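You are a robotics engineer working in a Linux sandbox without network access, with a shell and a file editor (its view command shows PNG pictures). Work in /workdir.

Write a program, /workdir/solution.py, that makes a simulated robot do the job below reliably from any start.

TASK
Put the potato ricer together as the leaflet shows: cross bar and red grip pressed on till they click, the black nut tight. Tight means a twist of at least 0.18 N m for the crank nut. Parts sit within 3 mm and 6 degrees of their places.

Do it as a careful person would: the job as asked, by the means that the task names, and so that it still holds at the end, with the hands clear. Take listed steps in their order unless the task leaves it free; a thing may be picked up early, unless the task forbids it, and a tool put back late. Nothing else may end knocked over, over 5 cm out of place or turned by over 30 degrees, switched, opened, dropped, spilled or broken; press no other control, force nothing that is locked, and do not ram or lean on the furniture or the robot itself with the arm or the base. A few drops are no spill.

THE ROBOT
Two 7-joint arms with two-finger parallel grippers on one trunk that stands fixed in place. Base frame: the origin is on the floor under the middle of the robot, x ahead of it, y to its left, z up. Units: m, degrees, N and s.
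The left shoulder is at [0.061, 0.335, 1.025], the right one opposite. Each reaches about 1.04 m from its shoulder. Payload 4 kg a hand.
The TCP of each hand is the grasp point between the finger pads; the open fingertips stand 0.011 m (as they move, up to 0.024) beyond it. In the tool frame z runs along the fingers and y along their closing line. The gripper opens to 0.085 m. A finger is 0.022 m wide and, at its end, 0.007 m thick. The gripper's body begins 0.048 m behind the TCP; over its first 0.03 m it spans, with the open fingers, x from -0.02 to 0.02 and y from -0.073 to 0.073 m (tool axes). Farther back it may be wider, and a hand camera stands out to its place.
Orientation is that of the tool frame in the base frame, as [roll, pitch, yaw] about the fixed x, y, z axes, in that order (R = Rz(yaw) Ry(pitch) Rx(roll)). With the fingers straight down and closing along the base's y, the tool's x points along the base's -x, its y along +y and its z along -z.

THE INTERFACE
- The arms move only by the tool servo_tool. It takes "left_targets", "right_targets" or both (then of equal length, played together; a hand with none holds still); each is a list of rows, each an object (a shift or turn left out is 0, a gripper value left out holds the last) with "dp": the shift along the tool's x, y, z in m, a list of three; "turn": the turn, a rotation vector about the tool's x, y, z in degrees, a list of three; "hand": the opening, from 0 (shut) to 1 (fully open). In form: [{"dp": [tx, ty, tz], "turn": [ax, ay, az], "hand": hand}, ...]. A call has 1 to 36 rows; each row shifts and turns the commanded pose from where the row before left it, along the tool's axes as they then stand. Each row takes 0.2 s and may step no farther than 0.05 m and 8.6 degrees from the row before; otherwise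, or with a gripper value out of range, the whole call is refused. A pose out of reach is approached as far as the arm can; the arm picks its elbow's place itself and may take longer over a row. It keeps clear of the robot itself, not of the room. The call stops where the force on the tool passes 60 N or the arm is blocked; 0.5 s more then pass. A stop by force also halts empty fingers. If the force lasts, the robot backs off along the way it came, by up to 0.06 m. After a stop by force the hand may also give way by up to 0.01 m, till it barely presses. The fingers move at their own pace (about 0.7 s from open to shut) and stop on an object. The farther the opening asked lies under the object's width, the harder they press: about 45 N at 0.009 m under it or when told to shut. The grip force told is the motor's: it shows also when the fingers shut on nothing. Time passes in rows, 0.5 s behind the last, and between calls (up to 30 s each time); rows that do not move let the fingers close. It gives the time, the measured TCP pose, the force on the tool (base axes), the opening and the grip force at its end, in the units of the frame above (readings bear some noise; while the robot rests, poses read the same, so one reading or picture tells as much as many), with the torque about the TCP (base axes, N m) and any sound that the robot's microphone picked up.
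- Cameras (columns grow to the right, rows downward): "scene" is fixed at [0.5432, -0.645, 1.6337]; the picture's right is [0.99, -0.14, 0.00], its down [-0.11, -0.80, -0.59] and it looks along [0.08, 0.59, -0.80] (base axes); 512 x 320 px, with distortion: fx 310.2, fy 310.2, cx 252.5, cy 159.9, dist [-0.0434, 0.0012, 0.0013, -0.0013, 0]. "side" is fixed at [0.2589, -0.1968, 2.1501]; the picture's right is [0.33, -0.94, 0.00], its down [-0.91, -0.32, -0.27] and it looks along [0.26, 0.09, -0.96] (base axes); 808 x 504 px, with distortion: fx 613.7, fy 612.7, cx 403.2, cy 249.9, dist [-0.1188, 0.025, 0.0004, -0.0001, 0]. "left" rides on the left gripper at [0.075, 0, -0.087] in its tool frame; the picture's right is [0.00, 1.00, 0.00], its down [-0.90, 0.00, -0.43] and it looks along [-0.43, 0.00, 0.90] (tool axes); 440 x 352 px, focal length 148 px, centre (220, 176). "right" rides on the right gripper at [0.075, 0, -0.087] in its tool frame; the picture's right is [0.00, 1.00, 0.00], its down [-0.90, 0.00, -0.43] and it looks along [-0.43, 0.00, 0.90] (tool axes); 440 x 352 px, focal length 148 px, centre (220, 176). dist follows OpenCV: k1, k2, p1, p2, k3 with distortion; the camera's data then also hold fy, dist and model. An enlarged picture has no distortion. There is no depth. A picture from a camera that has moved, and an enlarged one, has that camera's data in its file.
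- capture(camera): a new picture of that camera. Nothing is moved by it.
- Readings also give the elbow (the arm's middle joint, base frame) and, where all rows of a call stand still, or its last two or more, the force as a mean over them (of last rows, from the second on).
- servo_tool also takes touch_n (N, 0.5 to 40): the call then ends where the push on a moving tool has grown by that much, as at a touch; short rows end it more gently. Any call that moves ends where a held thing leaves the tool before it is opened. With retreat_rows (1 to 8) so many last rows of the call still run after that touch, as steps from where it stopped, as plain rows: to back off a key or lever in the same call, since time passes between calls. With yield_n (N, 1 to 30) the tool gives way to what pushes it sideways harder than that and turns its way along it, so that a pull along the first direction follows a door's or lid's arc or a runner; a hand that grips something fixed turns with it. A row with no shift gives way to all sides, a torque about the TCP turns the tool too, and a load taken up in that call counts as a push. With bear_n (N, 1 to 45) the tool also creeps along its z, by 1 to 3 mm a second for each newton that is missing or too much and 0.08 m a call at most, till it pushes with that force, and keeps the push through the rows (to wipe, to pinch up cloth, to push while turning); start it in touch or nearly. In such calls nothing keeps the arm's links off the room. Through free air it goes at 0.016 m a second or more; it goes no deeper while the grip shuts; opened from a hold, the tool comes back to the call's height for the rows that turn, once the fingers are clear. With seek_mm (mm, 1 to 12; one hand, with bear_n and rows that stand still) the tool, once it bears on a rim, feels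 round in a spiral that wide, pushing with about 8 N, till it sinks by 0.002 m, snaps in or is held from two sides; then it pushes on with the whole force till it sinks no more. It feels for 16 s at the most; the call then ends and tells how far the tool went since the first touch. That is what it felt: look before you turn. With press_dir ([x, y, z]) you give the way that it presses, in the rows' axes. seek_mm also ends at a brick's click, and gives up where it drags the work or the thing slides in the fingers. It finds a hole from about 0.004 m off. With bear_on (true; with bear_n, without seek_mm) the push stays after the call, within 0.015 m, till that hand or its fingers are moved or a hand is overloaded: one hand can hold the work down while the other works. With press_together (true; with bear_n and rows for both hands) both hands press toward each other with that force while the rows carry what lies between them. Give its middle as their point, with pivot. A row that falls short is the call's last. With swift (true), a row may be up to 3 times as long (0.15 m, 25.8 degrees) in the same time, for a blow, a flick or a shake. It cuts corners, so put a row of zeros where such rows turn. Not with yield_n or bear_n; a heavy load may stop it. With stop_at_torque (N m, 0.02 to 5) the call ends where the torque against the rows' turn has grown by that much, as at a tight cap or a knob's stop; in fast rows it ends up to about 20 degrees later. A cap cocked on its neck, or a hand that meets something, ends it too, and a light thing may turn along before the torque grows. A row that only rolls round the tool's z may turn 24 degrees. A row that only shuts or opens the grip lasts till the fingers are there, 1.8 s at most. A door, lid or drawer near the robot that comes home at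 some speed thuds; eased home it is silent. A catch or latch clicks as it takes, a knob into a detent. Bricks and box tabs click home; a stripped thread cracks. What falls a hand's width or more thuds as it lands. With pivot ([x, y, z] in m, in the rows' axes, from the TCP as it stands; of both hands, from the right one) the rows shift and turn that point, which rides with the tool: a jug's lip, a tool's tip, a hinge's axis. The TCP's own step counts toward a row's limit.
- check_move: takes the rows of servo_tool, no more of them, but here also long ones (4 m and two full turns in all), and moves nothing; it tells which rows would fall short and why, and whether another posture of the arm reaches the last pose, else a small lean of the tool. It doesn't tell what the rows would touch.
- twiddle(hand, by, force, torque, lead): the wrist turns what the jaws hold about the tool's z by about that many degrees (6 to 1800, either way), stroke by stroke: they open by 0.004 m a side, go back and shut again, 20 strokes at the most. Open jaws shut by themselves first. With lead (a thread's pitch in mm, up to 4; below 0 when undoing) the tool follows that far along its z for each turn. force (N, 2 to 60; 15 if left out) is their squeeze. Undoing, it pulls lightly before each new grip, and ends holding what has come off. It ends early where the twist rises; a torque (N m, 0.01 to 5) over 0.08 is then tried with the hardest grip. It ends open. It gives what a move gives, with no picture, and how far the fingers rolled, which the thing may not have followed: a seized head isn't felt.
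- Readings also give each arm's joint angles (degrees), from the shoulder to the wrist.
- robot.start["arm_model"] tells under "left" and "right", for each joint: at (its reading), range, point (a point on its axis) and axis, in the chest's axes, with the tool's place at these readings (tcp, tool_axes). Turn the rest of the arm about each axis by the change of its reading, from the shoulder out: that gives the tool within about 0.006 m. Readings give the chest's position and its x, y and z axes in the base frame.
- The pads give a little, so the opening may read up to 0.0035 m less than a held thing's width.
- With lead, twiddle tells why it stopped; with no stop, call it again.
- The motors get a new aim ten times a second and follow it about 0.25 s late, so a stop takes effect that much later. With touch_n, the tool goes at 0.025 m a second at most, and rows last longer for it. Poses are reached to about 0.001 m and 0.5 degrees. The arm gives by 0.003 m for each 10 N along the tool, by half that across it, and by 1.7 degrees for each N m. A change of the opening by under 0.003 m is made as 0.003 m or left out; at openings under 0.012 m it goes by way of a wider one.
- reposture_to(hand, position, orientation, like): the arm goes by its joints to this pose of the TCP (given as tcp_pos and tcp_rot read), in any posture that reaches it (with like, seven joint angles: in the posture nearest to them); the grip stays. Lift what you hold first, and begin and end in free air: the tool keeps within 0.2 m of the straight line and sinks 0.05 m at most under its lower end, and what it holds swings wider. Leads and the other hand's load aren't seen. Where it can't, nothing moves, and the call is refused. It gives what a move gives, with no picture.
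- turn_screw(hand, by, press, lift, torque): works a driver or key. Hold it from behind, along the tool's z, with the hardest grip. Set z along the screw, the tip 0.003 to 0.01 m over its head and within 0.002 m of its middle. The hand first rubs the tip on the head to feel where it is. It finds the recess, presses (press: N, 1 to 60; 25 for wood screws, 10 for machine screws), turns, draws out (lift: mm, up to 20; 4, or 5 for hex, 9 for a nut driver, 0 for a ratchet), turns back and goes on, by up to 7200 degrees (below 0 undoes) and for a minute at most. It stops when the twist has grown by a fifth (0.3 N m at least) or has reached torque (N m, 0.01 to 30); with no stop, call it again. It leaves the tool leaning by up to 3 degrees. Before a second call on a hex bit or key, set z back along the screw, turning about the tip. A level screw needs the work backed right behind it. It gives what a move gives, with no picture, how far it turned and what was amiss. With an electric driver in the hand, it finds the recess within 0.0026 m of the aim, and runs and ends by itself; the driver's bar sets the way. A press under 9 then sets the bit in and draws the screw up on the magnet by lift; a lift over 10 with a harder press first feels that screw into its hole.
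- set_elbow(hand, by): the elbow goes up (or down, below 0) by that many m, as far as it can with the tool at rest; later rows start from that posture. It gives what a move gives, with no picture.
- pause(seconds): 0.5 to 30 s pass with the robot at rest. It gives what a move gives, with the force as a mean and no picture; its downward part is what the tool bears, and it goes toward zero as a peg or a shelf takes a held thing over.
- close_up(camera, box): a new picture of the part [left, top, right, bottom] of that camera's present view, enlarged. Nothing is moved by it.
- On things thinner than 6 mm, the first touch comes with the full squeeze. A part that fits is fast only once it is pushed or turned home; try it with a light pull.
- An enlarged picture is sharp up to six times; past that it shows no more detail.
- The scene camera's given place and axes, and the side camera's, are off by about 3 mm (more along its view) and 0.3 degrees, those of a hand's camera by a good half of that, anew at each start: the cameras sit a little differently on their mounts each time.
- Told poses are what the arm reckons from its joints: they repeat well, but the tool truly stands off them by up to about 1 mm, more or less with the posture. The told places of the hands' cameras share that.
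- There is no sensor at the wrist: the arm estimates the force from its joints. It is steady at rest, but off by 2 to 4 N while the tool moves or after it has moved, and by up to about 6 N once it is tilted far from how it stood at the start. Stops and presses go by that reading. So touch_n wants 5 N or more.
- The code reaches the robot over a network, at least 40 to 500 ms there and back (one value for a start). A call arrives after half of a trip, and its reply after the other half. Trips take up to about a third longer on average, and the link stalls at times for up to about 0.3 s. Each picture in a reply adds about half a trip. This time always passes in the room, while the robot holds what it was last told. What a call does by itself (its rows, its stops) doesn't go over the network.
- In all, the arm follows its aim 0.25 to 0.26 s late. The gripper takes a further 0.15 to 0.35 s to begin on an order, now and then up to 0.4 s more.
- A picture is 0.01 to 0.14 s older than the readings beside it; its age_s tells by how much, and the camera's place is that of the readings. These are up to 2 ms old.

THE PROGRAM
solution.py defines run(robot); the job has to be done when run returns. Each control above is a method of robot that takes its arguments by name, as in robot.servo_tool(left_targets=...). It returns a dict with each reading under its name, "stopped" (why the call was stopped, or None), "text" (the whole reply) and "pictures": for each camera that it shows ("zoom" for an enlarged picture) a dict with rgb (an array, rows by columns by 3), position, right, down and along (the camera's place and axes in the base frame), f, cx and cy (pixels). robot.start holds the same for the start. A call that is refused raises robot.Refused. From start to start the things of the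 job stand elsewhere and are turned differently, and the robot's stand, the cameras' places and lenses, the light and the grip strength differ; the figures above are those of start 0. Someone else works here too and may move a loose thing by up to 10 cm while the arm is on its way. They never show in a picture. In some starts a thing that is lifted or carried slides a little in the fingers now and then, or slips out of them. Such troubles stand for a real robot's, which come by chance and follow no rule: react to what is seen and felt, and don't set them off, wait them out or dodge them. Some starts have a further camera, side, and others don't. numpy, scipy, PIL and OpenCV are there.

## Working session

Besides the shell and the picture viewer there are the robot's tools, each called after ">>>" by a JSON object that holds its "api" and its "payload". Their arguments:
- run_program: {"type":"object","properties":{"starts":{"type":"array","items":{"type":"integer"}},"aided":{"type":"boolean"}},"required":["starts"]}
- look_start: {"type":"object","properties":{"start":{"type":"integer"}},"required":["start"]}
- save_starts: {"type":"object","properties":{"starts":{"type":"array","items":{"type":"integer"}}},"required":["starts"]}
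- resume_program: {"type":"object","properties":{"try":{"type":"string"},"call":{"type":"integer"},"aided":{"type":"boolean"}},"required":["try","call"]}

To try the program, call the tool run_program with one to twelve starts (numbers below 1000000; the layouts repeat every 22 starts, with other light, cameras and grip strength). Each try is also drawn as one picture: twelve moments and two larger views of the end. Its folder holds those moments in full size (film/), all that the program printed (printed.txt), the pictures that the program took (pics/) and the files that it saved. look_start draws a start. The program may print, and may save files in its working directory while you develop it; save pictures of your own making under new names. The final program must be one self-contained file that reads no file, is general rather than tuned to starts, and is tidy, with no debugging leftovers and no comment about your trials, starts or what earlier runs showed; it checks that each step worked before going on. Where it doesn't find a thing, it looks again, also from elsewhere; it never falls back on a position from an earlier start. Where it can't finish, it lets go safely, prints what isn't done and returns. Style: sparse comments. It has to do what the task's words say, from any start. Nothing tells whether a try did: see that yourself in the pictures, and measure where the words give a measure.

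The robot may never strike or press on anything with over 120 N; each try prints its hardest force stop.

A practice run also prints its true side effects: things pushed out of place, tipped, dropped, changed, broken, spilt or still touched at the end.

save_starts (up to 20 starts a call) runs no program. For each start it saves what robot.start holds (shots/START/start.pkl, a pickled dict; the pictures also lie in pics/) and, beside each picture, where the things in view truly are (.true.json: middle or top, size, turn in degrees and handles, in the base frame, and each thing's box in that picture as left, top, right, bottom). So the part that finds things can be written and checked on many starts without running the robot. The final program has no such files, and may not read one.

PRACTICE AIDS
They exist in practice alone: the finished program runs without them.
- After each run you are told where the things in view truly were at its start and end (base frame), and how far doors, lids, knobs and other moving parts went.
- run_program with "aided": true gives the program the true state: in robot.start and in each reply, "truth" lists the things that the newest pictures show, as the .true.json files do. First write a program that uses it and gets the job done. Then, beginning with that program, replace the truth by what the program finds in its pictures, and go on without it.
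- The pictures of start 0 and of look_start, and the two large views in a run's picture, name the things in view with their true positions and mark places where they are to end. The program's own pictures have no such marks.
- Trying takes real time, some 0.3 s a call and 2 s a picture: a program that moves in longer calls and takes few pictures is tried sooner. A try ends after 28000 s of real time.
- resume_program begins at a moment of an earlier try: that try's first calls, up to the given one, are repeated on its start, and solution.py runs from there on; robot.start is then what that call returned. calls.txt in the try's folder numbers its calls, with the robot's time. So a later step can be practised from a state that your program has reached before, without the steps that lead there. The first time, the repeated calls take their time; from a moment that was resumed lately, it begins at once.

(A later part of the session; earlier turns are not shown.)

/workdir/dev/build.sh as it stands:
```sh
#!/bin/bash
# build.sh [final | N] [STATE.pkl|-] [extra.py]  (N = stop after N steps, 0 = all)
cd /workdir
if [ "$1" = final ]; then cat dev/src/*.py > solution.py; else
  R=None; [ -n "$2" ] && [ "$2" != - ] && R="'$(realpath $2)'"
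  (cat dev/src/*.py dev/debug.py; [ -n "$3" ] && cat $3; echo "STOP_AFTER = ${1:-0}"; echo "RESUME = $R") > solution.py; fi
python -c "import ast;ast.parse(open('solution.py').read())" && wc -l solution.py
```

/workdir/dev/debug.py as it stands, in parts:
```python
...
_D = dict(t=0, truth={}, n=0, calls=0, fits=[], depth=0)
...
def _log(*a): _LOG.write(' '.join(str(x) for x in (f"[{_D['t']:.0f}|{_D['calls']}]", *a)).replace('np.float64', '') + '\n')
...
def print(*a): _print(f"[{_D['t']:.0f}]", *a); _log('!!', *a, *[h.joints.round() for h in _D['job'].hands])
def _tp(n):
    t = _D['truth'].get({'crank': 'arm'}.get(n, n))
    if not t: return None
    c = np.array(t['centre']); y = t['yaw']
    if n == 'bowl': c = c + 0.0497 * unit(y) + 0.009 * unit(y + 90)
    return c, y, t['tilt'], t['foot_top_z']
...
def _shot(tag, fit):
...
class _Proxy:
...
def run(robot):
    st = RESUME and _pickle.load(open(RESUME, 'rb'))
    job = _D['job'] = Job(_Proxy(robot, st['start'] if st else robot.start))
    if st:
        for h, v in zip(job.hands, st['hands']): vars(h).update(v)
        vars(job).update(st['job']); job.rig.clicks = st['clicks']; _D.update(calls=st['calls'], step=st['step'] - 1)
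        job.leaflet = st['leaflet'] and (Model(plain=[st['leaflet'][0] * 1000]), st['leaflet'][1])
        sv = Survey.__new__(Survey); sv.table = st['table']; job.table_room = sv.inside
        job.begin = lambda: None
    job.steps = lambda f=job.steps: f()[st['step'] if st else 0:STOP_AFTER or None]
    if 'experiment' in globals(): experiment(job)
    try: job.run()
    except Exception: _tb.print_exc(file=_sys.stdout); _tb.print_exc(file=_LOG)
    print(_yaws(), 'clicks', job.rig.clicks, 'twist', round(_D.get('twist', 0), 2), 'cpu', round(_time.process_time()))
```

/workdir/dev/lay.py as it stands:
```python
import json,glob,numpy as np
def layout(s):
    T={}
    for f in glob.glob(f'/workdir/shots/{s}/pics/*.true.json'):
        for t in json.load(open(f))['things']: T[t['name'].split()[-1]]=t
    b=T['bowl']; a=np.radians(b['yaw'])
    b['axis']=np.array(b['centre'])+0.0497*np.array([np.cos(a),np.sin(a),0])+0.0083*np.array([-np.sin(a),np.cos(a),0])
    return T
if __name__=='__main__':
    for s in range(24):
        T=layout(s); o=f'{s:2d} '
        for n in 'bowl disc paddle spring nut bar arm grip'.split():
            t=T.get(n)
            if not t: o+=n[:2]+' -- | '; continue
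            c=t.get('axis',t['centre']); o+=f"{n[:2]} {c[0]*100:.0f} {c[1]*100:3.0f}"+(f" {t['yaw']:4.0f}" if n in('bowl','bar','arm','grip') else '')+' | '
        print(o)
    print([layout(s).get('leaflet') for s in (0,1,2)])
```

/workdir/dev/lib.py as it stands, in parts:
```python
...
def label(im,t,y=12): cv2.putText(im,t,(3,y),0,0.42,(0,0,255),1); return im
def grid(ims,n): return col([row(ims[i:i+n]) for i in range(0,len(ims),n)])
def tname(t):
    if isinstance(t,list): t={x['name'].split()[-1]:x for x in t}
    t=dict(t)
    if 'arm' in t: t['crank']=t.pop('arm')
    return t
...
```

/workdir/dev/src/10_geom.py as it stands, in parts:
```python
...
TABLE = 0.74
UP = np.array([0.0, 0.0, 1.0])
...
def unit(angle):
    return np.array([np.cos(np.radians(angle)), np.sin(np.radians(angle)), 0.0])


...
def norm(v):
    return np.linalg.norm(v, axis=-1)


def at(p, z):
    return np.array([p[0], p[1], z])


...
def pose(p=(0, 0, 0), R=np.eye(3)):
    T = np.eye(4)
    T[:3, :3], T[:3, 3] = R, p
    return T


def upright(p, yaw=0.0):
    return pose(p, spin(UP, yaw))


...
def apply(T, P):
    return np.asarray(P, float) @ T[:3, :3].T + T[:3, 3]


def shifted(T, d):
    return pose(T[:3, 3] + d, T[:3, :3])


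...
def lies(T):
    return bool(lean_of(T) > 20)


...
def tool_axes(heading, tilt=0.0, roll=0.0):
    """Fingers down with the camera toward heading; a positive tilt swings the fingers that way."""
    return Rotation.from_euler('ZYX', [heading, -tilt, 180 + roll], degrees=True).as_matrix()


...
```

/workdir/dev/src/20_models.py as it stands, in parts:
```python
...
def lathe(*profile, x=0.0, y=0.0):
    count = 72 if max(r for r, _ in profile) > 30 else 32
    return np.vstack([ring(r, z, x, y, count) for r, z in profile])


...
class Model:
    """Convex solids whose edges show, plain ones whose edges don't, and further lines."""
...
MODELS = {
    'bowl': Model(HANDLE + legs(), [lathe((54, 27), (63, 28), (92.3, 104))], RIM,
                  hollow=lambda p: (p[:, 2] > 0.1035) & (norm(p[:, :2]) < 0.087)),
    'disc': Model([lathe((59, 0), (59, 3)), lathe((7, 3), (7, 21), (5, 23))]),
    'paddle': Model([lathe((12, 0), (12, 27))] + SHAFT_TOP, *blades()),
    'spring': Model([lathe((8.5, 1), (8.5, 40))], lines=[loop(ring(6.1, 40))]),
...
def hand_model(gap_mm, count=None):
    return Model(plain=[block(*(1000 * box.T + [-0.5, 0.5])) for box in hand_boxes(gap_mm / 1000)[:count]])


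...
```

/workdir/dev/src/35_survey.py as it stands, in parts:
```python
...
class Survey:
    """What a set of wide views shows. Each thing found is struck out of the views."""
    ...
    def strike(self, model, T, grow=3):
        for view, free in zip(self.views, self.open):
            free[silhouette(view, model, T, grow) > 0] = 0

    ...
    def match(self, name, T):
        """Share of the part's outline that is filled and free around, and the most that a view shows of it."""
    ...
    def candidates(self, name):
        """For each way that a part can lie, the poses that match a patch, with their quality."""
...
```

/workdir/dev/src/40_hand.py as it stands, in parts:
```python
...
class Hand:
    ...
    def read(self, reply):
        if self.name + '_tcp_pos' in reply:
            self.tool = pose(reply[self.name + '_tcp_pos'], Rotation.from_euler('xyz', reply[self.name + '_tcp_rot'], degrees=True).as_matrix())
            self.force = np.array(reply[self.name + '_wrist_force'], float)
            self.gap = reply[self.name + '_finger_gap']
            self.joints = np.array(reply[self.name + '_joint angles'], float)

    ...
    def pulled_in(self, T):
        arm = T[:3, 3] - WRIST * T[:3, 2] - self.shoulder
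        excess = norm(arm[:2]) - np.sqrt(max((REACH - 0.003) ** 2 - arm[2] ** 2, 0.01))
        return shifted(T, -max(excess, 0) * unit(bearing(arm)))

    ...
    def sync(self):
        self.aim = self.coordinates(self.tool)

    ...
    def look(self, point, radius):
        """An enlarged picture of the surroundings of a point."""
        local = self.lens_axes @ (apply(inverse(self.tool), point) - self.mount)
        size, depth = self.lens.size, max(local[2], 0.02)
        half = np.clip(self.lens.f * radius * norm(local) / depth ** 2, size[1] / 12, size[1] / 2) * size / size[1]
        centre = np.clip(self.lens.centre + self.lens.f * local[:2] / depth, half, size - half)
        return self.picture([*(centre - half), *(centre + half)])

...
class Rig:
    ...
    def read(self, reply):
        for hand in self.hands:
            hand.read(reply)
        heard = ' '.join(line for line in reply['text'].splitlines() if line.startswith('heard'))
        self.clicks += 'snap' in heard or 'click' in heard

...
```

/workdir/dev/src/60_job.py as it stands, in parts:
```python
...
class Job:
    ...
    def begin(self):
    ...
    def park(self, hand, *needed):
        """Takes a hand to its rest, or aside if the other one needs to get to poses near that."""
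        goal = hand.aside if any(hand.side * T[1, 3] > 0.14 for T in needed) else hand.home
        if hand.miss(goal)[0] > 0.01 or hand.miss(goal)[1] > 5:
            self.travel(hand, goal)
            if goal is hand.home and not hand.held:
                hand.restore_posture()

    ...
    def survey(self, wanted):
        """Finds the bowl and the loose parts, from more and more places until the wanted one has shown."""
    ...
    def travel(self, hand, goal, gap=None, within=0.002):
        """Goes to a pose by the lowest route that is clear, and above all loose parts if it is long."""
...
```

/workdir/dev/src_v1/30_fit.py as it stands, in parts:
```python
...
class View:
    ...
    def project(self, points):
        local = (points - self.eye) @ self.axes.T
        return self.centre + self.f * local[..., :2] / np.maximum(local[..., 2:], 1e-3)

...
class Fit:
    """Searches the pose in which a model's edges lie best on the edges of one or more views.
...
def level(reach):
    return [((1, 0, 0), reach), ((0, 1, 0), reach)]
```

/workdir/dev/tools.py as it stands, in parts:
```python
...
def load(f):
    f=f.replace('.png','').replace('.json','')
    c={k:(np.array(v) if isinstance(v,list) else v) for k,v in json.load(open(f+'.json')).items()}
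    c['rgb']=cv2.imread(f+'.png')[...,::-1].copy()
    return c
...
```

```bash
cd /workdir/dev; python mont.py 3 440 ../runs/041_start12/dbg_026* ../runs/041_start12/dbg_027*.jpg ../runs/041_start14/dbg_038*.jpg ../runs/041_start14/dbg_040*.jpg ../runs/041_start7/dbg_029*.jpg ../runs/041_start7/dbg_014*.jpg 2>&1 | tail -3 || true; cat mont.py; grep -h -i spring ../runs/041_start{12,14,7}/log.txt | grep -v "truth\|survey" | tail -40
```

```text
    W=w or max(m.shape[1] for m in ims); H=max(int(m.shape[0]*W/m.shape[1]) for m in ims)
                                                   ^^^^^^^
AttributeError: 'NoneType' object has no attribute 'shape'
import sys, cv2, numpy as np
def mont(files, out, cols=3, w=None):
    ims=[cv2.imread(f) for f in files]
    W=w or max(m.shape[1] for m in ims); H=max(int(m.shape[0]*W/m.shape[1]) for m in ims)
    o=[]
    for f,m in zip(files,ims):
        m=cv2.resize(m,(W,int(m.shape[0]*W/m.shape[1])),interpolation=cv2.INTER_AREA if W<m.shape[1] else cv2.INTER_CUBIC)
        c=np.zeros((H,W,3),np.uint8); c[:m.shape[0]]=m
        cv2.putText(c,f.split('/')[-1][:-4],(4,14),0,0.45,(0,0,255),1); o.append(c)
    while len(o)%cols: o.append(np.zeros_like(o[0]))
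    cv2.imwrite(out,np.vstack([np.hstack(o[i:i+cols]) for i in range(0,len(o),cols)]))
if __name__=='__main__':
    mont(sys.argv[3:], '/workdir/dev/m.png', int(sys.argv[1]), int(sys.argv[2]) or None)
[109|98]   ident right spring [(0.41), (0.41), (0.31), (0.31)] 0.41 seen 1.00 err [-0.7 -1.2 -0.5] yaw 132.6 tilt 0.0/0 z [0.74, 0.781]
[109|98] plan spring right cost 0.8 FINAL [ 0.843 -0.398  0.786] [ 0. 20.  0.] -> [ 0.656 -0.001  0.801] [30. 20.  0.] slide [0. 0.]
[118|101]   ident right spring [(0.4), (0.4)] 0.40 seen 1.00 err [-0.2 -0.2 -0.5] yaw 132.6 tilt 0.0/0 z [0.74, 0.781]
[118|102]   inspect spring 0.38 seen 1.00 err [-0.2 -0.3 -0.5] yaw 132.6 tilt 0.0/0 z [0.74, 0.781]
[128|111]   held spring 0.31 gain 0.06 gap 0.0172 d [-1.3  0.2  2.1] rot -1.0 | nominal err [-0.2  0.7 -1.5] yaw 132.6 tilt 0.0/0 z [0.74, 0.781]
[137|118] DROPPED spring from 0.155 moved [0.027 0.16 ] tilt 90 z [0.736, 0.76] yaw -132.0
[231|198]   ident right spring [(0.29), (0.29), (0.28), (0.28)] 0.28 seen 1.00 err [-3.5 -3.6  0.8] yaw -87.8 tilt 89.0/90 z [0.736, 0.76]
[231|198] plan spring right cost 16.7 stage [ 0.867 -0.24   0.767] [-40.  40.   0.] -> [ 0.606 -0.346  0.748] [-45.  40.   0.] slide [0. 0.]
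[242|203]   ident right spring [(0.18), (0.16), (0.15), (0.1)] NO
[242|203] DROPPED trouble spring the spring is not where it was
[154|102]   ident right spring [(0.5), (0.5)] 0.50 seen 1.00 err [-1.5 -0.7 -0.5] yaw -138.0 tilt 0.0/0 z [0.74, 0.781]
[154|102] plan spring right cost 0.5 FINAL [ 0.591 -0.359  0.786] [ 0. 20.  0.] -> [0.681 0.069 0.801] [30. 20.  0.] slide [0. 0.]
[163|105]   ident right spring [(0.36), (0.36)] 0.36 seen 1.00 err [-1.2 -0.4 -0.5] yaw -138.0 tilt 0.0/0 z [0.74, 0.781]
[163|106]   inspect spring 0.34 seen 1.00 err [-1.2 -0.4 -0.5] yaw -138.0 tilt 0.0/0 z [0.74, 0.781]
[174|113]   held spring 0.38 gain 0.12 gap 0.0169 d [-0.7 -0.2  1.7] rot -4.3 | nominal err [-1.2 -0.8 -1.5] yaw -138.0 tilt 0.0/0 z [0.74, 0.781]
[184|120] DROPPED spring from 0.155 moved [ 0.007 -0.157] tilt 90 z [0.736, 0.76] yaw 104.0
[422|277]   ident right spring [(0.29), (0.29), (0.25), (0.25)] NO
[430|281]   ident right spring [(0.3), (0.3), (0.29), (0.29)] 0.30 seen 1.00 err [0.6 2.7 0.8] yaw -87.4 tilt 89.0/90 z [0.736, 0.76]
[437|282] plan spring right cost 8.5 stage [ 0.591 -0.516  0.767] [17. 40.  0.] -> [ 0.62  -0.5    0.739] [-105.  -49.   -0.] slide [0. 0.]
[441|285]   ident right spring [(0.23), (0.23), (0.19), (0.18)] NO
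[441|285] DROPPED trouble spring the spring is not where it was
[106|95]   ident right spring [(0.37), (0.37), (0.23), (0.23)] 0.37 seen 1.00 err [-1.1 -0.4 -0.5] yaw -121.0 tilt 0.0/0 z [0.74, 0.781]
[106|95] plan spring right cost 0.1 FINAL [ 0.63  -0.184  0.786] [15. 10.  0.] -> [0.624 0.019 0.801] [30. 10.  0.] slide [0. 0.]
[114|98]   ident right spring [(0.37), (0.37), (0.17), (0.16)] 0.37 seen 1.00 err [-1.3 -0.1 -0.5] yaw -121.0 tilt 0.0/0 z [0.74, 0.781]
[114|99]   inspect spring 0.35 seen 1.00 err [-1.3 -0.1 -0.5] yaw -121.0 tilt 0.0/0 z [0.74, 0.781]
[123|107]   held spring 0.43 gain 0.16 gap 0.0167 d [-0.6 -0.2  1.9] rot -3.5 | nominal err [-1.2 -0.4 -1.5] yaw -121.0 tilt 0.0/0 z [0.74, 0.781]
[133|114] DROPPED spring from 0.155 moved [0.005 0.011] tilt 90 z [0.736, 0.76] yaw 119.0
[237|212]   ident right spring [(0.28), (0.28), (0.26), (0.26)] 0.26 seen 1.00 err [ 1.3 -1.6  0.8] yaw -90.1 tilt 89.0/90 z [0.736, 0.76]
[237|212] plan spring right cost 7.9 stage [ 0.627 -0.179  0.767] [29. 40.  0.] -> [ 0.56  -0.14   0.739] [-45. -49.  -0.] slide [0. 0.]
[246|215]   ident right spring [(0.23), (0.23), (0.2), (0.2)] NO
[246|215] DROPPED trouble spring the spring is not where it was
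```

```bash
cd /workdir/dev; python mont.py 3 440 ../runs/041_start12/dbg_026*.jpg ../runs/041_start12/dbg_027*.jpg ../runs/041_start14/dbg_038*.jpg ../runs/041_start14/dbg_040*.jpg ../runs/041_start7/dbg_029*.jpg ../runs/041_start7/dbg_028*.jpg 2>&1 | tail -3
```

```text
(no output)
```

View /workdir/dev/m.png

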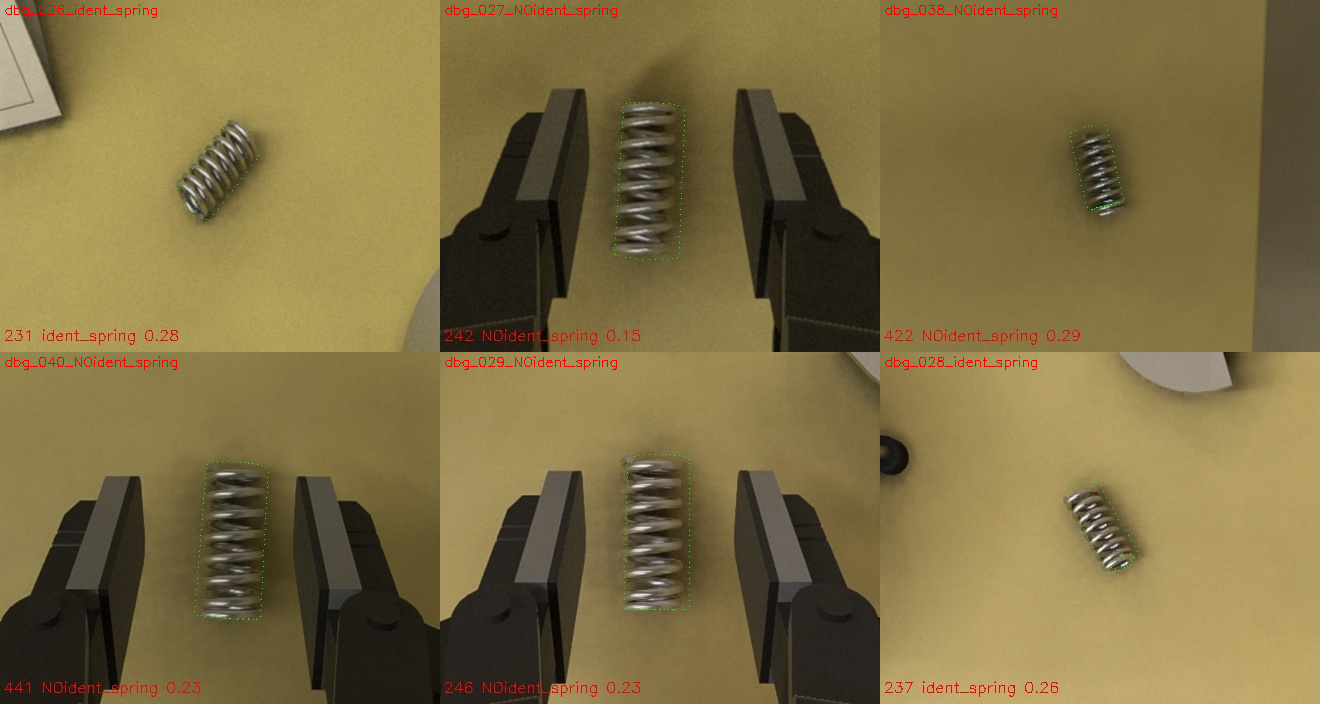

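```bash
cd /workdir/dev; cat > t_sp.py <<'E'
from lib import *
fs=sorted(glob.glob('../runs/041_*/dbg_*ident_spring.pkl'))
ims=[]
for f in fs:
    d=pickle.load(open(f,'rb')); t=tname(d['truth'])['spring']
    if t['tilt']<45: continue
    v=View(d['views'][0]); 
    h=min(d['hands'],key=lambda h:norm(h[0][:3,3]-v.eye)); v.blockers=[(hand_model(round(h[1]*1000),11),h[0])]
    s=Survey([v])
    for n,T in d['places'].items():
        if n!='spring': s.strike(MODELS[n],T)
    m=MODELS['spring']; T=d['places']['spring']
    c=[x[0] for x in s.candidates('spring') if x]
    out=[]
    for G in [T]+[x[1] for x in c]:
        fit=Fit([v],m,G,level(.008),[(UP,15)]*lies(G))
        out.append((lies(G),round(s.match('spring',G)[0],2),round(fit.score,2),round(s.match('spring',fit.T)[0],2),((apply(G,m.middle)-t['centre'])[:2]*1000).round(1),((apply(fit.T,m.middle)-t['centre'])[:2]*1000).round(1)))
    print(f[8:],round(v.eye[2],2)); [print('   ',o) for o in out]
    ims.append(np.hstack([v.rgb[...,::-1],cv2.cvtColor((s.maps[0]['metal']*s.open[0]*255).astype(np.uint8),cv2.COLOR_GRAY2BGR)])[::2,::2])
cv2.imwrite('m.png',grid(ims,3))
E
python t_sp.py 2>&1 | sed 's/np.float..//g'
```

```text
041_start1/dbg_028_NOident_spring.pkl 1.19
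    (True, (0.38), (0.26), (0.27), array([-0.6,  1.1]), array([ 3.6, -4. ]))
041_start1/dbg_029_NOident_spring.pkl 1.19
    (True, (0.37), (0.28), (0.27), array([-0.6,  1.1]), array([ 3. , -3.9]))
041_start1/dbg_030_ident_spring.pkl 1.19
    (True, (0.36), (0.35), (0.35), array([-0.6,  1.1]), array([3.7, 5.5]))
041_start1/dbg_045_NOident_spring.pkl 1.19
    (True, (0.42), (0.23), (0.4), array([0.6, 2. ]), array([ 3. , -0.4]))
    (True, (0.43), (0.23), (0.38), array([0.7, 0.4]), array([ 3.2, -0.8]))
041_start1/dbg_046_NOident_spring.pkl 1.19
    (True, (0.41), (0.24), (0.39), array([0.6, 2. ]), array([ 2.8, -0.5]))
    (True, (0.41), (0.25), (0.37), array([0.5, 0.3]), array([ 1.6, -2.7]))
041_start1/dbg_047_ident_spring.pkl 1.19
    (True, (0.41), (0.34), (0.42), array([0.6, 2. ]), array([3.3, 6. ]))
    (True, (0.42), (0.34), (0.42), array([2.3, 1.5]), array([3.3, 5.9]))
041_start12/dbg_026_ident_spring.pkl 1.19
    (True, (0.49), (0.28), (0.49), array([-2.5, -1.7]), array([-3.5, -3.6]))
    (False, (0.82), (0.19), (0.66), array([31.1, 81. ]), array([36.1, 77.7]))
    (True, (0.89), (0.45), (0.83), array([26.1, 91.5]), array([27.9, 90.9]))
041_start12/dbg_027_NOident_spring.pkl 0.91
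    (True, (0.39), (0.15), (0.45), array([-3.5, -3.6]), array([-1.8, -1.8]))
    (False, (0.46), (0.18), (0.41), array([-6.5,  3.7]), array([-1.6,  1.1]))
    (True, (0.45), (0.09), (0.27), array([ 0.8, -1.3]), array([5.6, 4.7]))
041_start14/dbg_038_NOident_spring.pkl 1.19
    (True, (0.43), (0.29), (0.35), array([-4.6, -0.8]), array([0.5, 2.3]))
    (True, (0.44), (0.29), (0.35), array([-3.8,  0.1]), array([0.5, 2.5]))
041_start14/dbg_039_ident_spring.pkl 1.19
    (True, (0.44), (0.3), (0.35), array([-4.6, -0.8]), array([0.6, 2.7]))
    (True, (0.44), (0.3), (0.35), array([-3.9,  0.7]), array([0.5, 2.7]))
041_start14/dbg_040_NOident_spring.pkl 0.92
    (True, (0.38), (0.23), (0.45), array([0.6, 2.7]), array([-1.6, -0.9]))
    (False, (0.45), (0.18), (0.45), array([-11.2,  -3.9]), array([-11.2,  -3.9]))
    (True, (0.45), (0.23), (0.45), array([-1.6, -0.8]), array([-1.6, -0.9]))
041_start7/dbg_028_ident_spring.pkl 1.19
    (True, (0.45), (0.26), (0.44), array([-1.1,  0.1]), array([ 1.3, -1.6]))
    (False, (0.38), (0.19), (0.32), array([ 1. , -1.4]), array([ 0.7, -6.5]))
    (True, (0.45), (0.26), (0.44), array([ 0.4, -0.9]), array([ 1.2, -1.7]))
041_start7/dbg_029_NOident_spring.pkl 0.92
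    (True, (0.45), (0.23), (0.47), array([ 1.3, -1.6]), array([ 0.5, -1.3]))
    (False, (0.48), (0.2), (0.45), array([-10.6,  -4.7]), array([-5.9, -4.7]))
    (True, (0.47), (0.23), (0.47), array([-0.4,  0.4]), array([ 0.5, -1.3]))
```

View /workdir/dev/m.png

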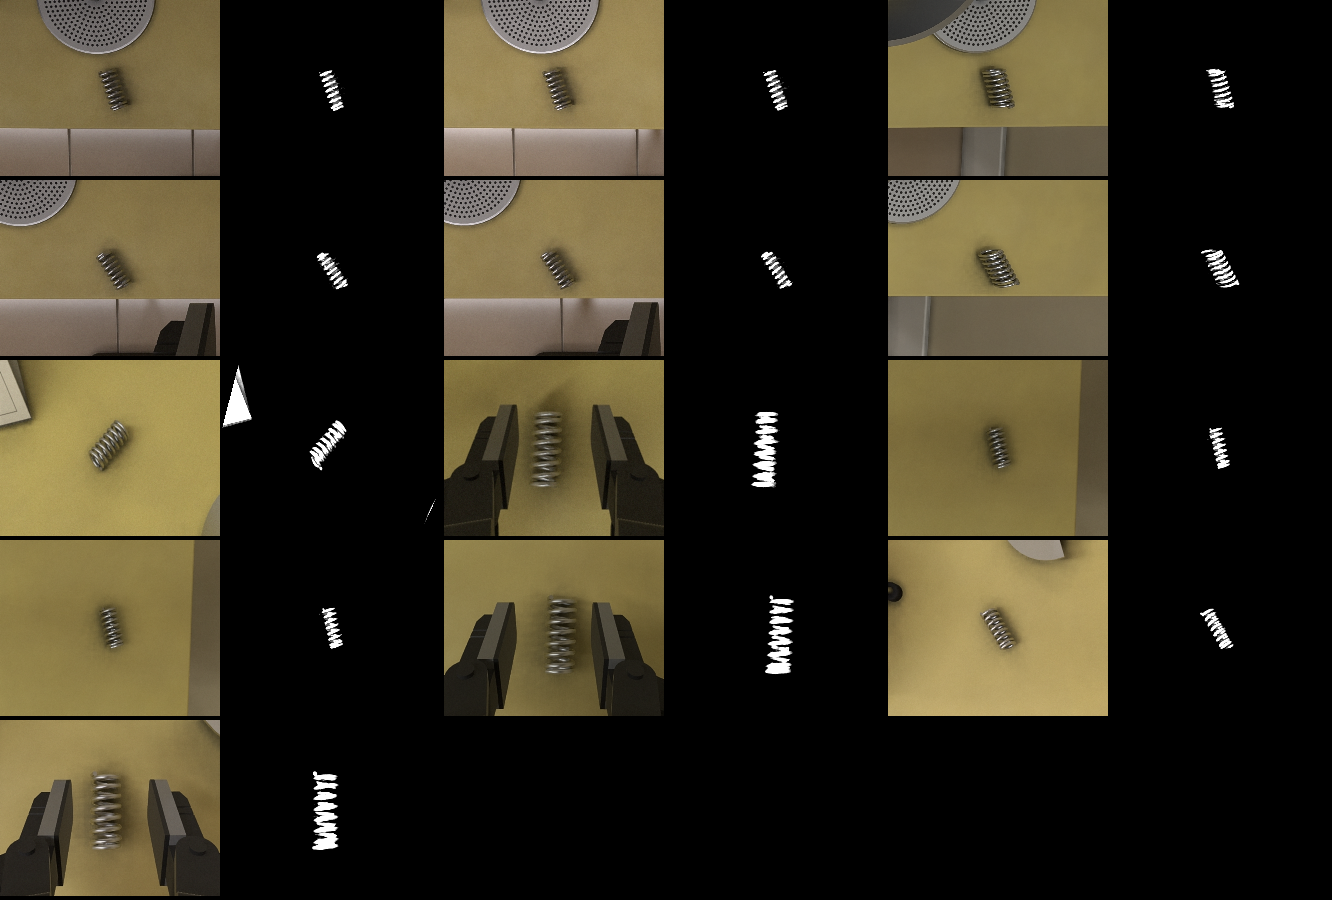

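```bash
cd /workdir/dev; cat > t_sp2.py <<'E'
from lib import *
fs=sorted(glob.glob('../runs/041_*/dbg_*ident_spring.pkl'))
data=[]
for f in fs:
    d=pickle.load(open(f,'rb')); t=tname(d['truth'])['spring']
    if t['tilt']<45: continue
    v=View(d['views'][0]); 
    h=min(d['hands'],key=lambda h:norm(h[0][:3,3]-v.eye)); v.blockers=[(hand_model(round(h[1]*1000),11),h[0])]
    T=d['places']['spring']; T=shifted(T,at(np.array(t['centre'])-apply(T,MODELS['spring'].middle),0))
    data.append((f,v,T,t))
def coil(r,p,w,s):
    n=39/p; u=np.linspace(0,n,int(n*18))
    return Model(plain=[lathe((r-1.2,1),(r-1.2,40))],lines=[[at(r*unit(s*360*k),1+p*k+dz) for k in u] for dz in (-w,w)])
near=[x for x in data if x[1].eye[2]<1][:3]+data[2:3]+data[6:7]
for s in (1,-1):
  for p in (4.6,4.9,5.2,5.5):
    for r,w in ((6.5,1.1),):
        m=coil(r,p,w,s); print(s,p,r,w,[round(float(Fit([v],m,T,level(.004),[(UP,8)]).score),2) for f,v,T,t in near])
E
python t_sp2.py
```

```text
1 4.6 6.5 1.1 [0.26, 0.29, 0.31, 0.3, 0.28]
1 4.9 6.5 1.1 [0.27, 0.28, 0.28, 0.33, 0.27]
1 5.2 6.5 1.1 [0.28, 0.29, 0.31, 0.42, 0.3]
1 5.5 6.5 1.1 [0.39, 0.4, 0.4, 0.45, 0.38]
-1 4.6 6.5 1.1 [0.26, 0.26, 0.28, 0.31, 0.25]
-1 4.9 6.5 1.1 [0.27, 0.28, 0.3, 0.29, 0.27]
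-1 5.2 6.5 1.1 [0.28, 0.29, 0.33, 0.31, 0.32]
-1 5.5 6.5 1.1 [0.32, 0.33, 0.29, 0.3, 0.28]
```

```bash
cd /workdir/dev; python - <<'E'
exec(open('t_sp2.py').read().split('for s in (1,-1)')[0])
for p in (5.4,5.6,5.8,6.0):
  for r in (6.5,7.3):
    for w in (0.8,1.1,1.4):
        m=coil(r,p,w,1); sc=[round(float(Fit([v],m,T,level(.004),[(UP,8)]).score),2) for f,v,T,t in near]; print(p,r,w,sc,round(np.mean(sc),3))
E
```

```text
5.4 6.5 0.8 [0.32, 0.37, 0.35, 0.46, 0.35] 0.37
5.4 6.5 1.1 [0.35, 0.38, 0.38, 0.45, 0.36] 0.384
5.4 6.5 1.4 [0.32, 0.34, 0.37, 0.4, 0.37] 0.36
5.4 7.3 0.8 [0.32, 0.37, 0.35, 0.44, 0.36] 0.368
5.4 7.3 1.1 [0.37, 0.37, 0.39, 0.43, 0.37] 0.386
5.4 7.3 1.4 [0.32, 0.32, 0.36, 0.39, 0.36] 0.35
5.6 6.5 0.8 [0.33, 0.37, 0.37, 0.42, 0.33] 0.364
5.6 6.5 1.1 [0.4, 0.4, 0.41, 0.43, 0.35] 0.398
5.6 6.5 1.4 [0.29, 0.32, 0.33, 0.41, 0.33] 0.336
5.6 7.3 0.8 [0.32, 0.33, 0.36, 0.42, 0.35] 0.356
5.6 7.3 1.1 [0.38, 0.36, 0.37, 0.43, 0.36] 0.38
5.6 7.3 1.4 [0.28, 0.29, 0.3, 0.38, 0.33] 0.316
5.8 6.5 0.8 [0.28, 0.32, 0.34, 0.36, 0.3] 0.32
5.8 6.5 1.1 [0.28, 0.35, 0.36, 0.35, 0.31] 0.33
5.8 6.5 1.4 [0.28, 0.32, 0.33, 0.35, 0.32] 0.32
5.8 7.3 0.8 [0.25, 0.3, 0.31, 0.35, 0.29] 0.3
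5.8 7.3 1.1 [0.29, 0.31, 0.33, 0.35, 0.3] 0.316
5.8 7.3 1.4 [0.27, 0.3, 0.31, 0.34, 0.31] 0.306
6.0 6.5 0.8 [0.27, 0.3, 0.32, 0.35, 0.3] 0.308
6.0 6.5 1.1 [0.28, 0.31, 0.32, 0.33, 0.27] 0.302
6.0 6.5 1.4 [0.26, 0.29, 0.28, 0.33, 0.29] 0.29
6.0 7.3 0.8 [0.26, 0.27, 0.29, 0.32, 0.29] 0.286
6.0 7.3 1.1 [0.27, 0.29, 0.29, 0.33, 0.28] 0.292
6.0 7.3 1.4 [0.26, 0.27, 0.28, 0.32, 0.3] 0.286
```

```bash
cd /workdir; grep -H "DROPPED" runs/041_start*/log.txt | grep -E "nut|crank|bar" | sed 's/runs.041_//; s/log.txt//' | cut -c1-150; ls runs/041_start1 | grep -v -E "dbg_|state"; ls runs/041_start1/pics | wc -l
```

```text
start1/:[34|28] DROPPED crank from 0.153 moved [-0.03  -0.017] tilt 0 z [0.74, 0.768] yaw 6.0
start1/:[58|50] DROPPED bar from 0.143 moved [-0.008 -0.002] tilt 0 z [0.74, 0.764] yaw -77.0
start1/:[82|71] DROPPED nut from 0.154 moved [ 0.078 -0.133] tilt 180 z [0.74, 0.758] yaw 156.0
start1/:[176|158] DROPPED crank from 0.154 moved [-0.044 -0.033] tilt 90 z [0.738, 0.762] yaw 33.0
start1/:[199|179] DROPPED bar from 0.143 moved [-0.011  0.003] tilt 0 z [0.74, 0.764] yaw -78.0
start1/:[357|307] DROPPED bar from 0.142 moved [-0.003  0.006] tilt 0 z [0.74, 0.764] yaw -80.0
start12/:[34|27] DROPPED crank from 0.154 moved [-0.099 -0.01 ] tilt 16 z [0.74, 0.792] yaw 25.0
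start12/:[64|51] DROPPED bar from 0.142 moved [0.028 0.022] tilt 90 z [0.74, 0.762] yaw 146.0
start12/:[86|72] DROPPED nut from 0.154 moved [ 0.099 -0.182] tilt 180 z [0.74, 0.758] yaw -72.0
start12/:[206|170] DROPPED crank from 0.154 moved [-0.027 -0.032] tilt 0 z [0.74, 0.768] yaw 33.0
start12/:[413|312] DROPPED crank from 0.155 moved [-0.008  0.065] tilt 90 z [-0.002, 0.022] yaw 78.0
start14/:[43|27] DROPPED crank from 0.154 moved [-0.14  -0.045] tilt 168 z [0.724, 0.77] yaw -159.0
start14/:[77|49] DROPPED bar from 0.143 moved [ 0.002 -0.005] tilt 0 z [0.74, 0.764] yaw 114.0
start14/:[110|72] DROPPED nut from 0.153 moved [ 0.029 -0.22 ] tilt 88 z [0.735, 0.774] yaw 89.0
start14/:[255|168] DROPPED bar from 0.143 moved [ 0.005 -0.011] tilt 0 z [0.74, 0.764] yaw 115.0
start14/:[377|246] DROPPED nut from 0.154 moved [-0.033 -0.039] tilt 0 z [0.74, 0.758] yaw 83.0
start14/:[515|333] DROPPED bar from 0.143 moved [-0.004  0.001] tilt 0 z [0.74, 0.764] yaw 107.0
start14/:[550|356] DROPPED nut from 0.154 moved [0.041 0.146] tilt 0 z [0.74, 0.758] yaw 15.0
start7/:[36|27] DROPPED crank from 0.154 moved [-0.031 -0.063] tilt 0 z [0.74, 0.768] yaw 112.0
start7/:[59|48] DROPPED bar from 0.144 moved [ 0.002 -0.009] tilt 0 z [0.74, 0.764] yaw -101.0
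start7/:[84|69] DROPPED nut from 0.155 moved [0.085 0.082] tilt 180 z [0.74, 0.758] yaw 126.0
start7/:[188|161] DROPPED crank from 0.153 moved [ 0.04  -0.142] tilt 0 z [0.74, 0.768] yaw -129.0
start7/:[214|185] DROPPED bar from 0.144 moved [-0.006  0.002] tilt 0 z [0.74, 0.764] yaw -98.0
start7/:[326|281] DROPPED crank from 0.154 moved [ 0.091 -0.014] tilt 90 z [0.738, 0.762] yaw 165.0
start7/:[350|302] DROPPED bar from 0.143 moved [-0.011 -0.001] tilt 0 z [0.74, 0.764] yaw -97.0
calls.txt
film
film.png
log.txt
pics
printed.txt
solution.py
352
```

```bash
cd /workdir; ls runs/041_start1/pics | sed -n 40,70p | tr '\n' ' '; sed -n 68,78p runs/041_start1/calls.txt | cut -c1-160; cat runs/041_start1/pics/$(ls runs/041_start1/pics | grep json | sed -n 25p) | head -c 600; cat dev/tools.py | head -40
```

```text
037_zoom.png 039_zoom.json 039_zoom.png 043_zoom.json 043_zoom.png 044_zoom.json 044_zoom.png 051_zoom.json 051_zoom.png 059_zoom.json 059_zoom.png 060_zoom.json 060_zoom.png 061_zoom.json 061_zoom.png 062_zoom.json 062_zoom.png 063_zoom.json 063_zoom.png 064_zoom.json 064_zoom.png 065_zoom.json 065_zoom.png 069_zoom.json 069_zoom.png 070_zoom.json 070_zoom.png 076_zoom.json 076_zoom.png 084_zoom.json 084_zoom.png 68 78.6 s servo_tool
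69 81.6 s servo_tool
70 81.7 s close_up
71 81.9 s close_up
72 82.1 s close_up
73 82.3 s close_up
74 82.5 s close_up
75 82.8 s close_up
76 85.1 s close_up
77 85.6 s check_move
78 89.6 s servo_tool
{"position": [0.5456, 0.3531, 1.1899], "right": [-0.0004, -1.0, 0.0037], "down": [-0.9985, 0.0007, 0.0551], "along": [-0.0551, -0.0037, -0.9985], "f": 260.9, "cx": 220.0, "cy": 274.5, "age_s": 0.12}import json, cv2, numpy as np, glob
def load(f):
    f=f.replace('.png','').replace('.json','')
    c={k:(np.array(v) if isinstance(v,list) else v) for k,v in json.load(open(f+'.json')).items()}
    c['rgb']=cv2.imread(f+'.png')[...,::-1].copy()
    return c
def proj(c,P):
    d=np.asarray(P,float)-c['position']; z=d@c['along']
    return np.stack([c['cx']+c['f']*(d@c['right'])/z, c['cy']+c['f']*(d@c['down'])/z],-1)
def ortho(c,O,U,V,ur,vr,s=8,grid=5):
    u=np.arange(ur[0]*s,ur[1]*s)/s; v=np.arange(vr[1]*s,vr[0]*s,-1)/s
    P=np.array(O)+u[None,:,None]*np.array(U)*1e-3+v[:,None,None]*np.array(V)*1e-3
    m=proj(c,P).astype(np.float32)-0.5
    im=cv2.remap(c['rgb'][...,::-1],m[...,0],m[...,1],cv2.INTER_CUBIC)
    o=im.copy()
    for a in range(int(np.ceil(ur[0]/grid))*grid,ur[1],grid):
        x=int((a-ur[0])*s); cv2.line(o,(x,0),(x,o.shape[0]),(255,0,0),1)
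        if a%(2*grid)==0: cv2.putText(im,str(a),(x+1,10),0,0.35,(0,0,255),1);cv2.putText(o,str(a),(x+1,10),0,0.35,(0,0,255),1)
    for a in range(int(np.ceil(vr[0]/grid))*grid,vr[1],grid):
        y=int((vr[1]-a)*s); cv2.line(o,(0,y),(o.shape[1],y),(255,0,0),1); cv2.putText(im,str(a),(0,y-1),0,0.35,(0,0,255),1);cv2.putText(o,str(a),(0,y-1),0,0.35,(0,0,255),1)
    return cv2.addWeighted(im,0.7,o,0.3,0)
def side(c,O,ur,vr,s=8,yaw=None,grid=5):
    d=np.array(O)-c['position']; d[2]=0; d/=np.linalg.norm(d)
    U=np.array([d[1],-d[0],0]) if yaw is None else np.array([np.cos(np.radians(yaw)),np.sin(np.radians(yaw)),0])
    return ortho(c,O,U,[0,0,1],ur,vr,s,grid)
def row(ims):
    H=max(m.shape[0] for m in ims)
    return np.hstack([np.pad(m,((0,H-m.shape[0]),(0,4),(0,0))) for m in ims])
def col(ims):
    W=max(m.shape[1] for m in ims)
    return np.vstack([np.pad(m,((0,4),(0,W-m.shape[1]),(0,0))) for m in ims])
def last(): return sorted(glob.glob('/workdir/runs/*'))[-1]
def show(im): cv2.imwrite('/workdir/dev/m.png',im)
```

```bash
cd /workdir
python - <<'E'
s=open('dev/debug.py').read()
s=s.replace("""    job = _D['job'] = Job(_Proxy(robot, st['start'] if st else robot.start))
""","""    fresh = st and 'step' not in st
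    job = _D['job'] = Job(_Proxy(robot, st if fresh else st['start'] if st else robot.start))
    if fresh:
        st = None; job.rig.read(robot.pause(seconds=0.5))
        for h in job.hands: h.sync()
""")
open('dev/debug.py','w').write(s)
E
cat > dev/x5.py <<'E'
def experiment(job):
    def run():
        job.begin(); job.survey('bowl'); out = []
        for name in ('nut', 'crank', 'bar'):
            c, yaw, tilt, z = _tp(name); _log(name, c, yaw, tilt, z)
            if tilt < 20: continue
            hand = job.hands[int(c[1] < 0)]
            for tl, h in ((22, 0.10), (10, 0.055)):
                tool = pose(at(c, TABLE + h), tool_axes(0, tl)); eye = apply(tool, hand.mount)
                job.travel(hand, hand.pulled_in(shifted(tool, at(c - eye, 0) * (1 if tl > 15 else 0.6))), 0.06)
                for r in (MODELS[name].radius + 0.025, 0.03):
                    v = hand.look(c, r); out.append(v.rgb)
                    f = Fit([v], MODELS[name], upright(at(c, TABLE)), level(.003)); _shot('x_' + name, f)
            job.park(hand)
    job.run = run
E
dev/build.sh 0 shots/1/start.pkl dev/x5.py; ls shots/1
```

```text
1965 solution.py
pics
start.pkl
```

>>> {"api": "resume_program", "payload": {"try": "041_start1", "call": 158, "aided": true}}

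```text
start 1: the program ran to its end; ended at 206 s after 27 calls; force stops 0; side effects: ricer disc was dropped, not set down; ricer crank was dropped, not set down; ricer paddle was dropped, not set down; ricer bridge was dropped, not set down; picture: runs/042_start1/film.png
truly, at the start (base frame, m): ricer bowl middle [0.647, 0.119, 0.792], turned -95.0 degrees; sieve disc middle [0.606, -0.132, 0.751], turned -82.0 degrees; pressing paddle middle [0.715, -0.304, 0.794], turned -151.0 degrees; coil spring middle [0.519, -0.306, 0.76], turned -29.0 degrees; crank arm middle [0.685, 0.495, 0.754], turned 4.0 degrees; cross bar middle [0.554, 0.299, 0.752], turned -84.0 degrees; crank nut middle [0.754, -0.18, 0.749], turned 11.0 degrees; crank grip middle [0.87, 0.322, 0.753], turned -24.0 degrees
truly, at the end (base frame, m): ricer bowl middle [0.647, 0.119, 0.792], turned -95.0 degrees; sieve disc middle [0.589, -0.126, 0.751], turned -86.0 degrees; pressing paddle middle [0.715, -0.313, 0.794], turned -149.0 degrees; coil spring middle [0.518, -0.133, 0.75], turned 119.0 degrees; crank arm middle [0.609, 0.445, 0.75], turned 33.0 degrees; cross bar middle [0.546, 0.297, 0.752], turned -77.0 degrees; crank nut middle [0.831, -0.312, 0.749], turned 156.0 degrees; crank grip middle [0.87, 0.322, 0.753], turned -24.0 degrees
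[206] c-p 2 n-p -55 c-b 128 n [ 0.831 -0.312] 0.74 tilt 90 clicks 0 twist 0 cpu 4
```

```bash
cd /workdir/dev; ls ../runs/042_start1 | grep x_.*jpg; P=$(ls ../runs/042_start1/pics/*zoom.png | tail -8); python mont.py 4 400 $P; cat ../runs/042_start1/log.txt | tail -12 | cut -c1-400
```

```text
dbg_001_x_nut.jpg
dbg_002_x_nut.jpg
dbg_003_x_nut.jpg
dbg_004_x_nut.jpg
dbg_005_x_crank.jpg
dbg_006_x_crank.jpg
dbg_007_x_crank.jpg
dbg_008_x_crank.jpg
[184|6] calib left 0.59 [ 75.7   0.5 -89.7]
[184|7] calib right 0.55 [ 74.4  -0.7 -86.5]
[187|12] truth {'disc': ([0.589, -0.126, 0.751], -86.0, 0), 'paddle': ([0.715, -0.313, 0.794], -149.0, 0), 'spring': ([0.518, -0.133, 0.75], 119.0, 85), 'arm': ([0.609, 0.445, 0.75], 33.0, 90), 'bar': ([0.546, 0.297, 0.752], -77.0, 0), 'nut': ([0.831, -0.312, 0.749], 156.0, 180), 'grip': ([0.87, 0.322, 0.753], -24.0, 85)}
[187|12] survey 4 {'bowl': ([0.651, 0.07], -95, 0), 'disc': ([0.588, -0.126], 0, 0), 'paddle': ([0.715, -0.313], 31, 0), 'bar': ([0.545, 0.298], 103, 0), 'crank': ([0.634, 0.473], -150, 0), 'grip': ([0.887, 0.317], -20, 83), 'nut': ([0.831, -0.312], 0, 0), 'spring': ([0.538, -0.128], 17, 89)}
[187|12] nut [ 0.831 -0.312  0.749] 156.0 180 [0.74, 0.758]
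[200|19] crank [0.609 0.445 0.75 ] 33.0 90 [0.738, 0.762]
[206|26] bar [0.546 0.297 0.752] -77.0 0 [0.74, 0.764]
[206|26] !! c-p 2 n-p -55 c-b 128 n [ 0.831 -0.312] 0.74 tilt 90 clicks 0 twist 0 cpu 4 [ 14.   4.  19. 100.  -4.  54.   6.] [ -2.   4.   1. 100.  -2.  54.   5.]
```

View /workdir/dev/m.png

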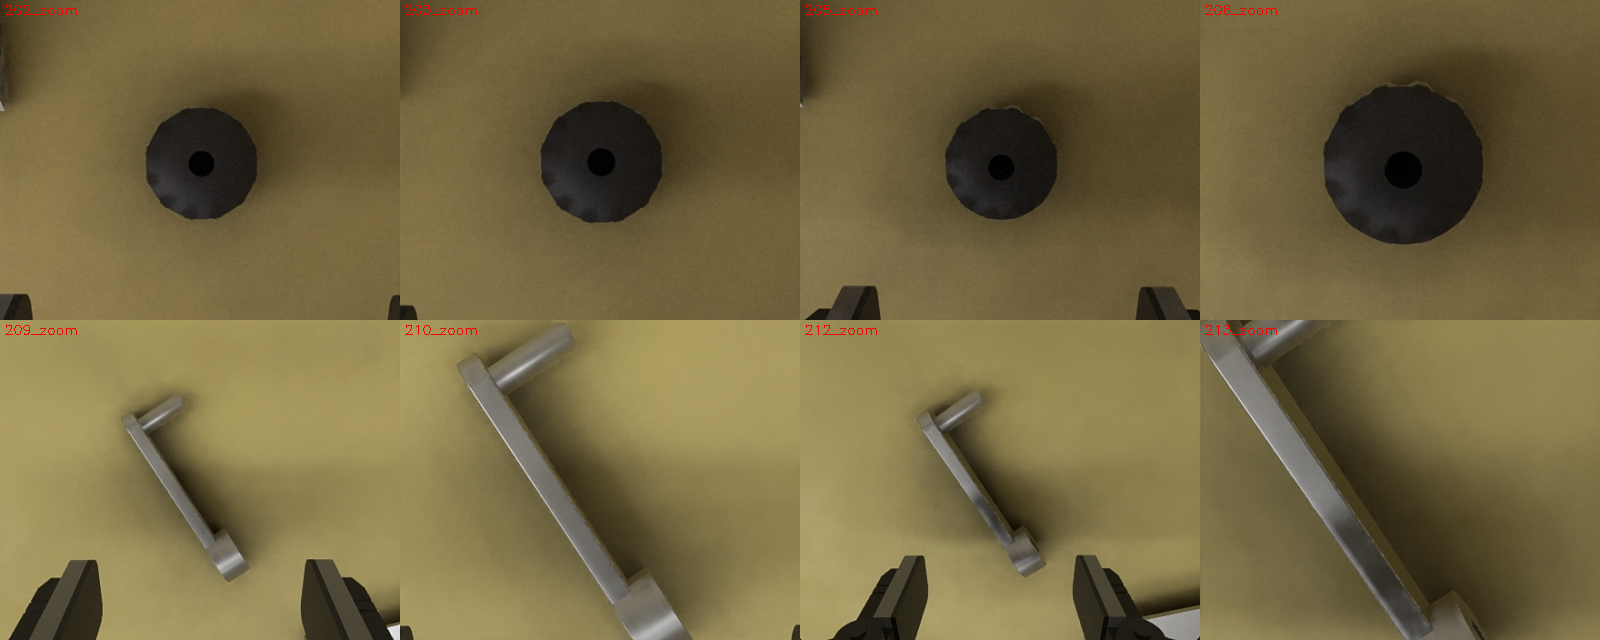

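```bash
cd /workdir/dev; cat > t_n.py <<'E'
from lib import *
ims=[]
fs=sorted(glob.glob('../runs/0[234]*/dbg_*insp_nut.pkl'))
print(len(fs))
for f in fs[::2][:24]:
    d=pickle.load(open(f,'rb')); v=View(d['views'][-1]); t=tname(d['truth']).get('nut',{})
    c=v.project(apply(d['T'],(0,0,.009)))
    im=cv2.getRectSubPix(v.rgb[...,::-1].copy(),(200,200),tuple(c))
    im=np.clip((im/255.)**.6*255,0,255).astype(np.uint8)
    ims.append(label(im,f[8:20]+f" {t.get('tilt')}"))
cv2.imwrite('m.png',grid(ims,6))
E
python t_n.py
```

```text
46
```

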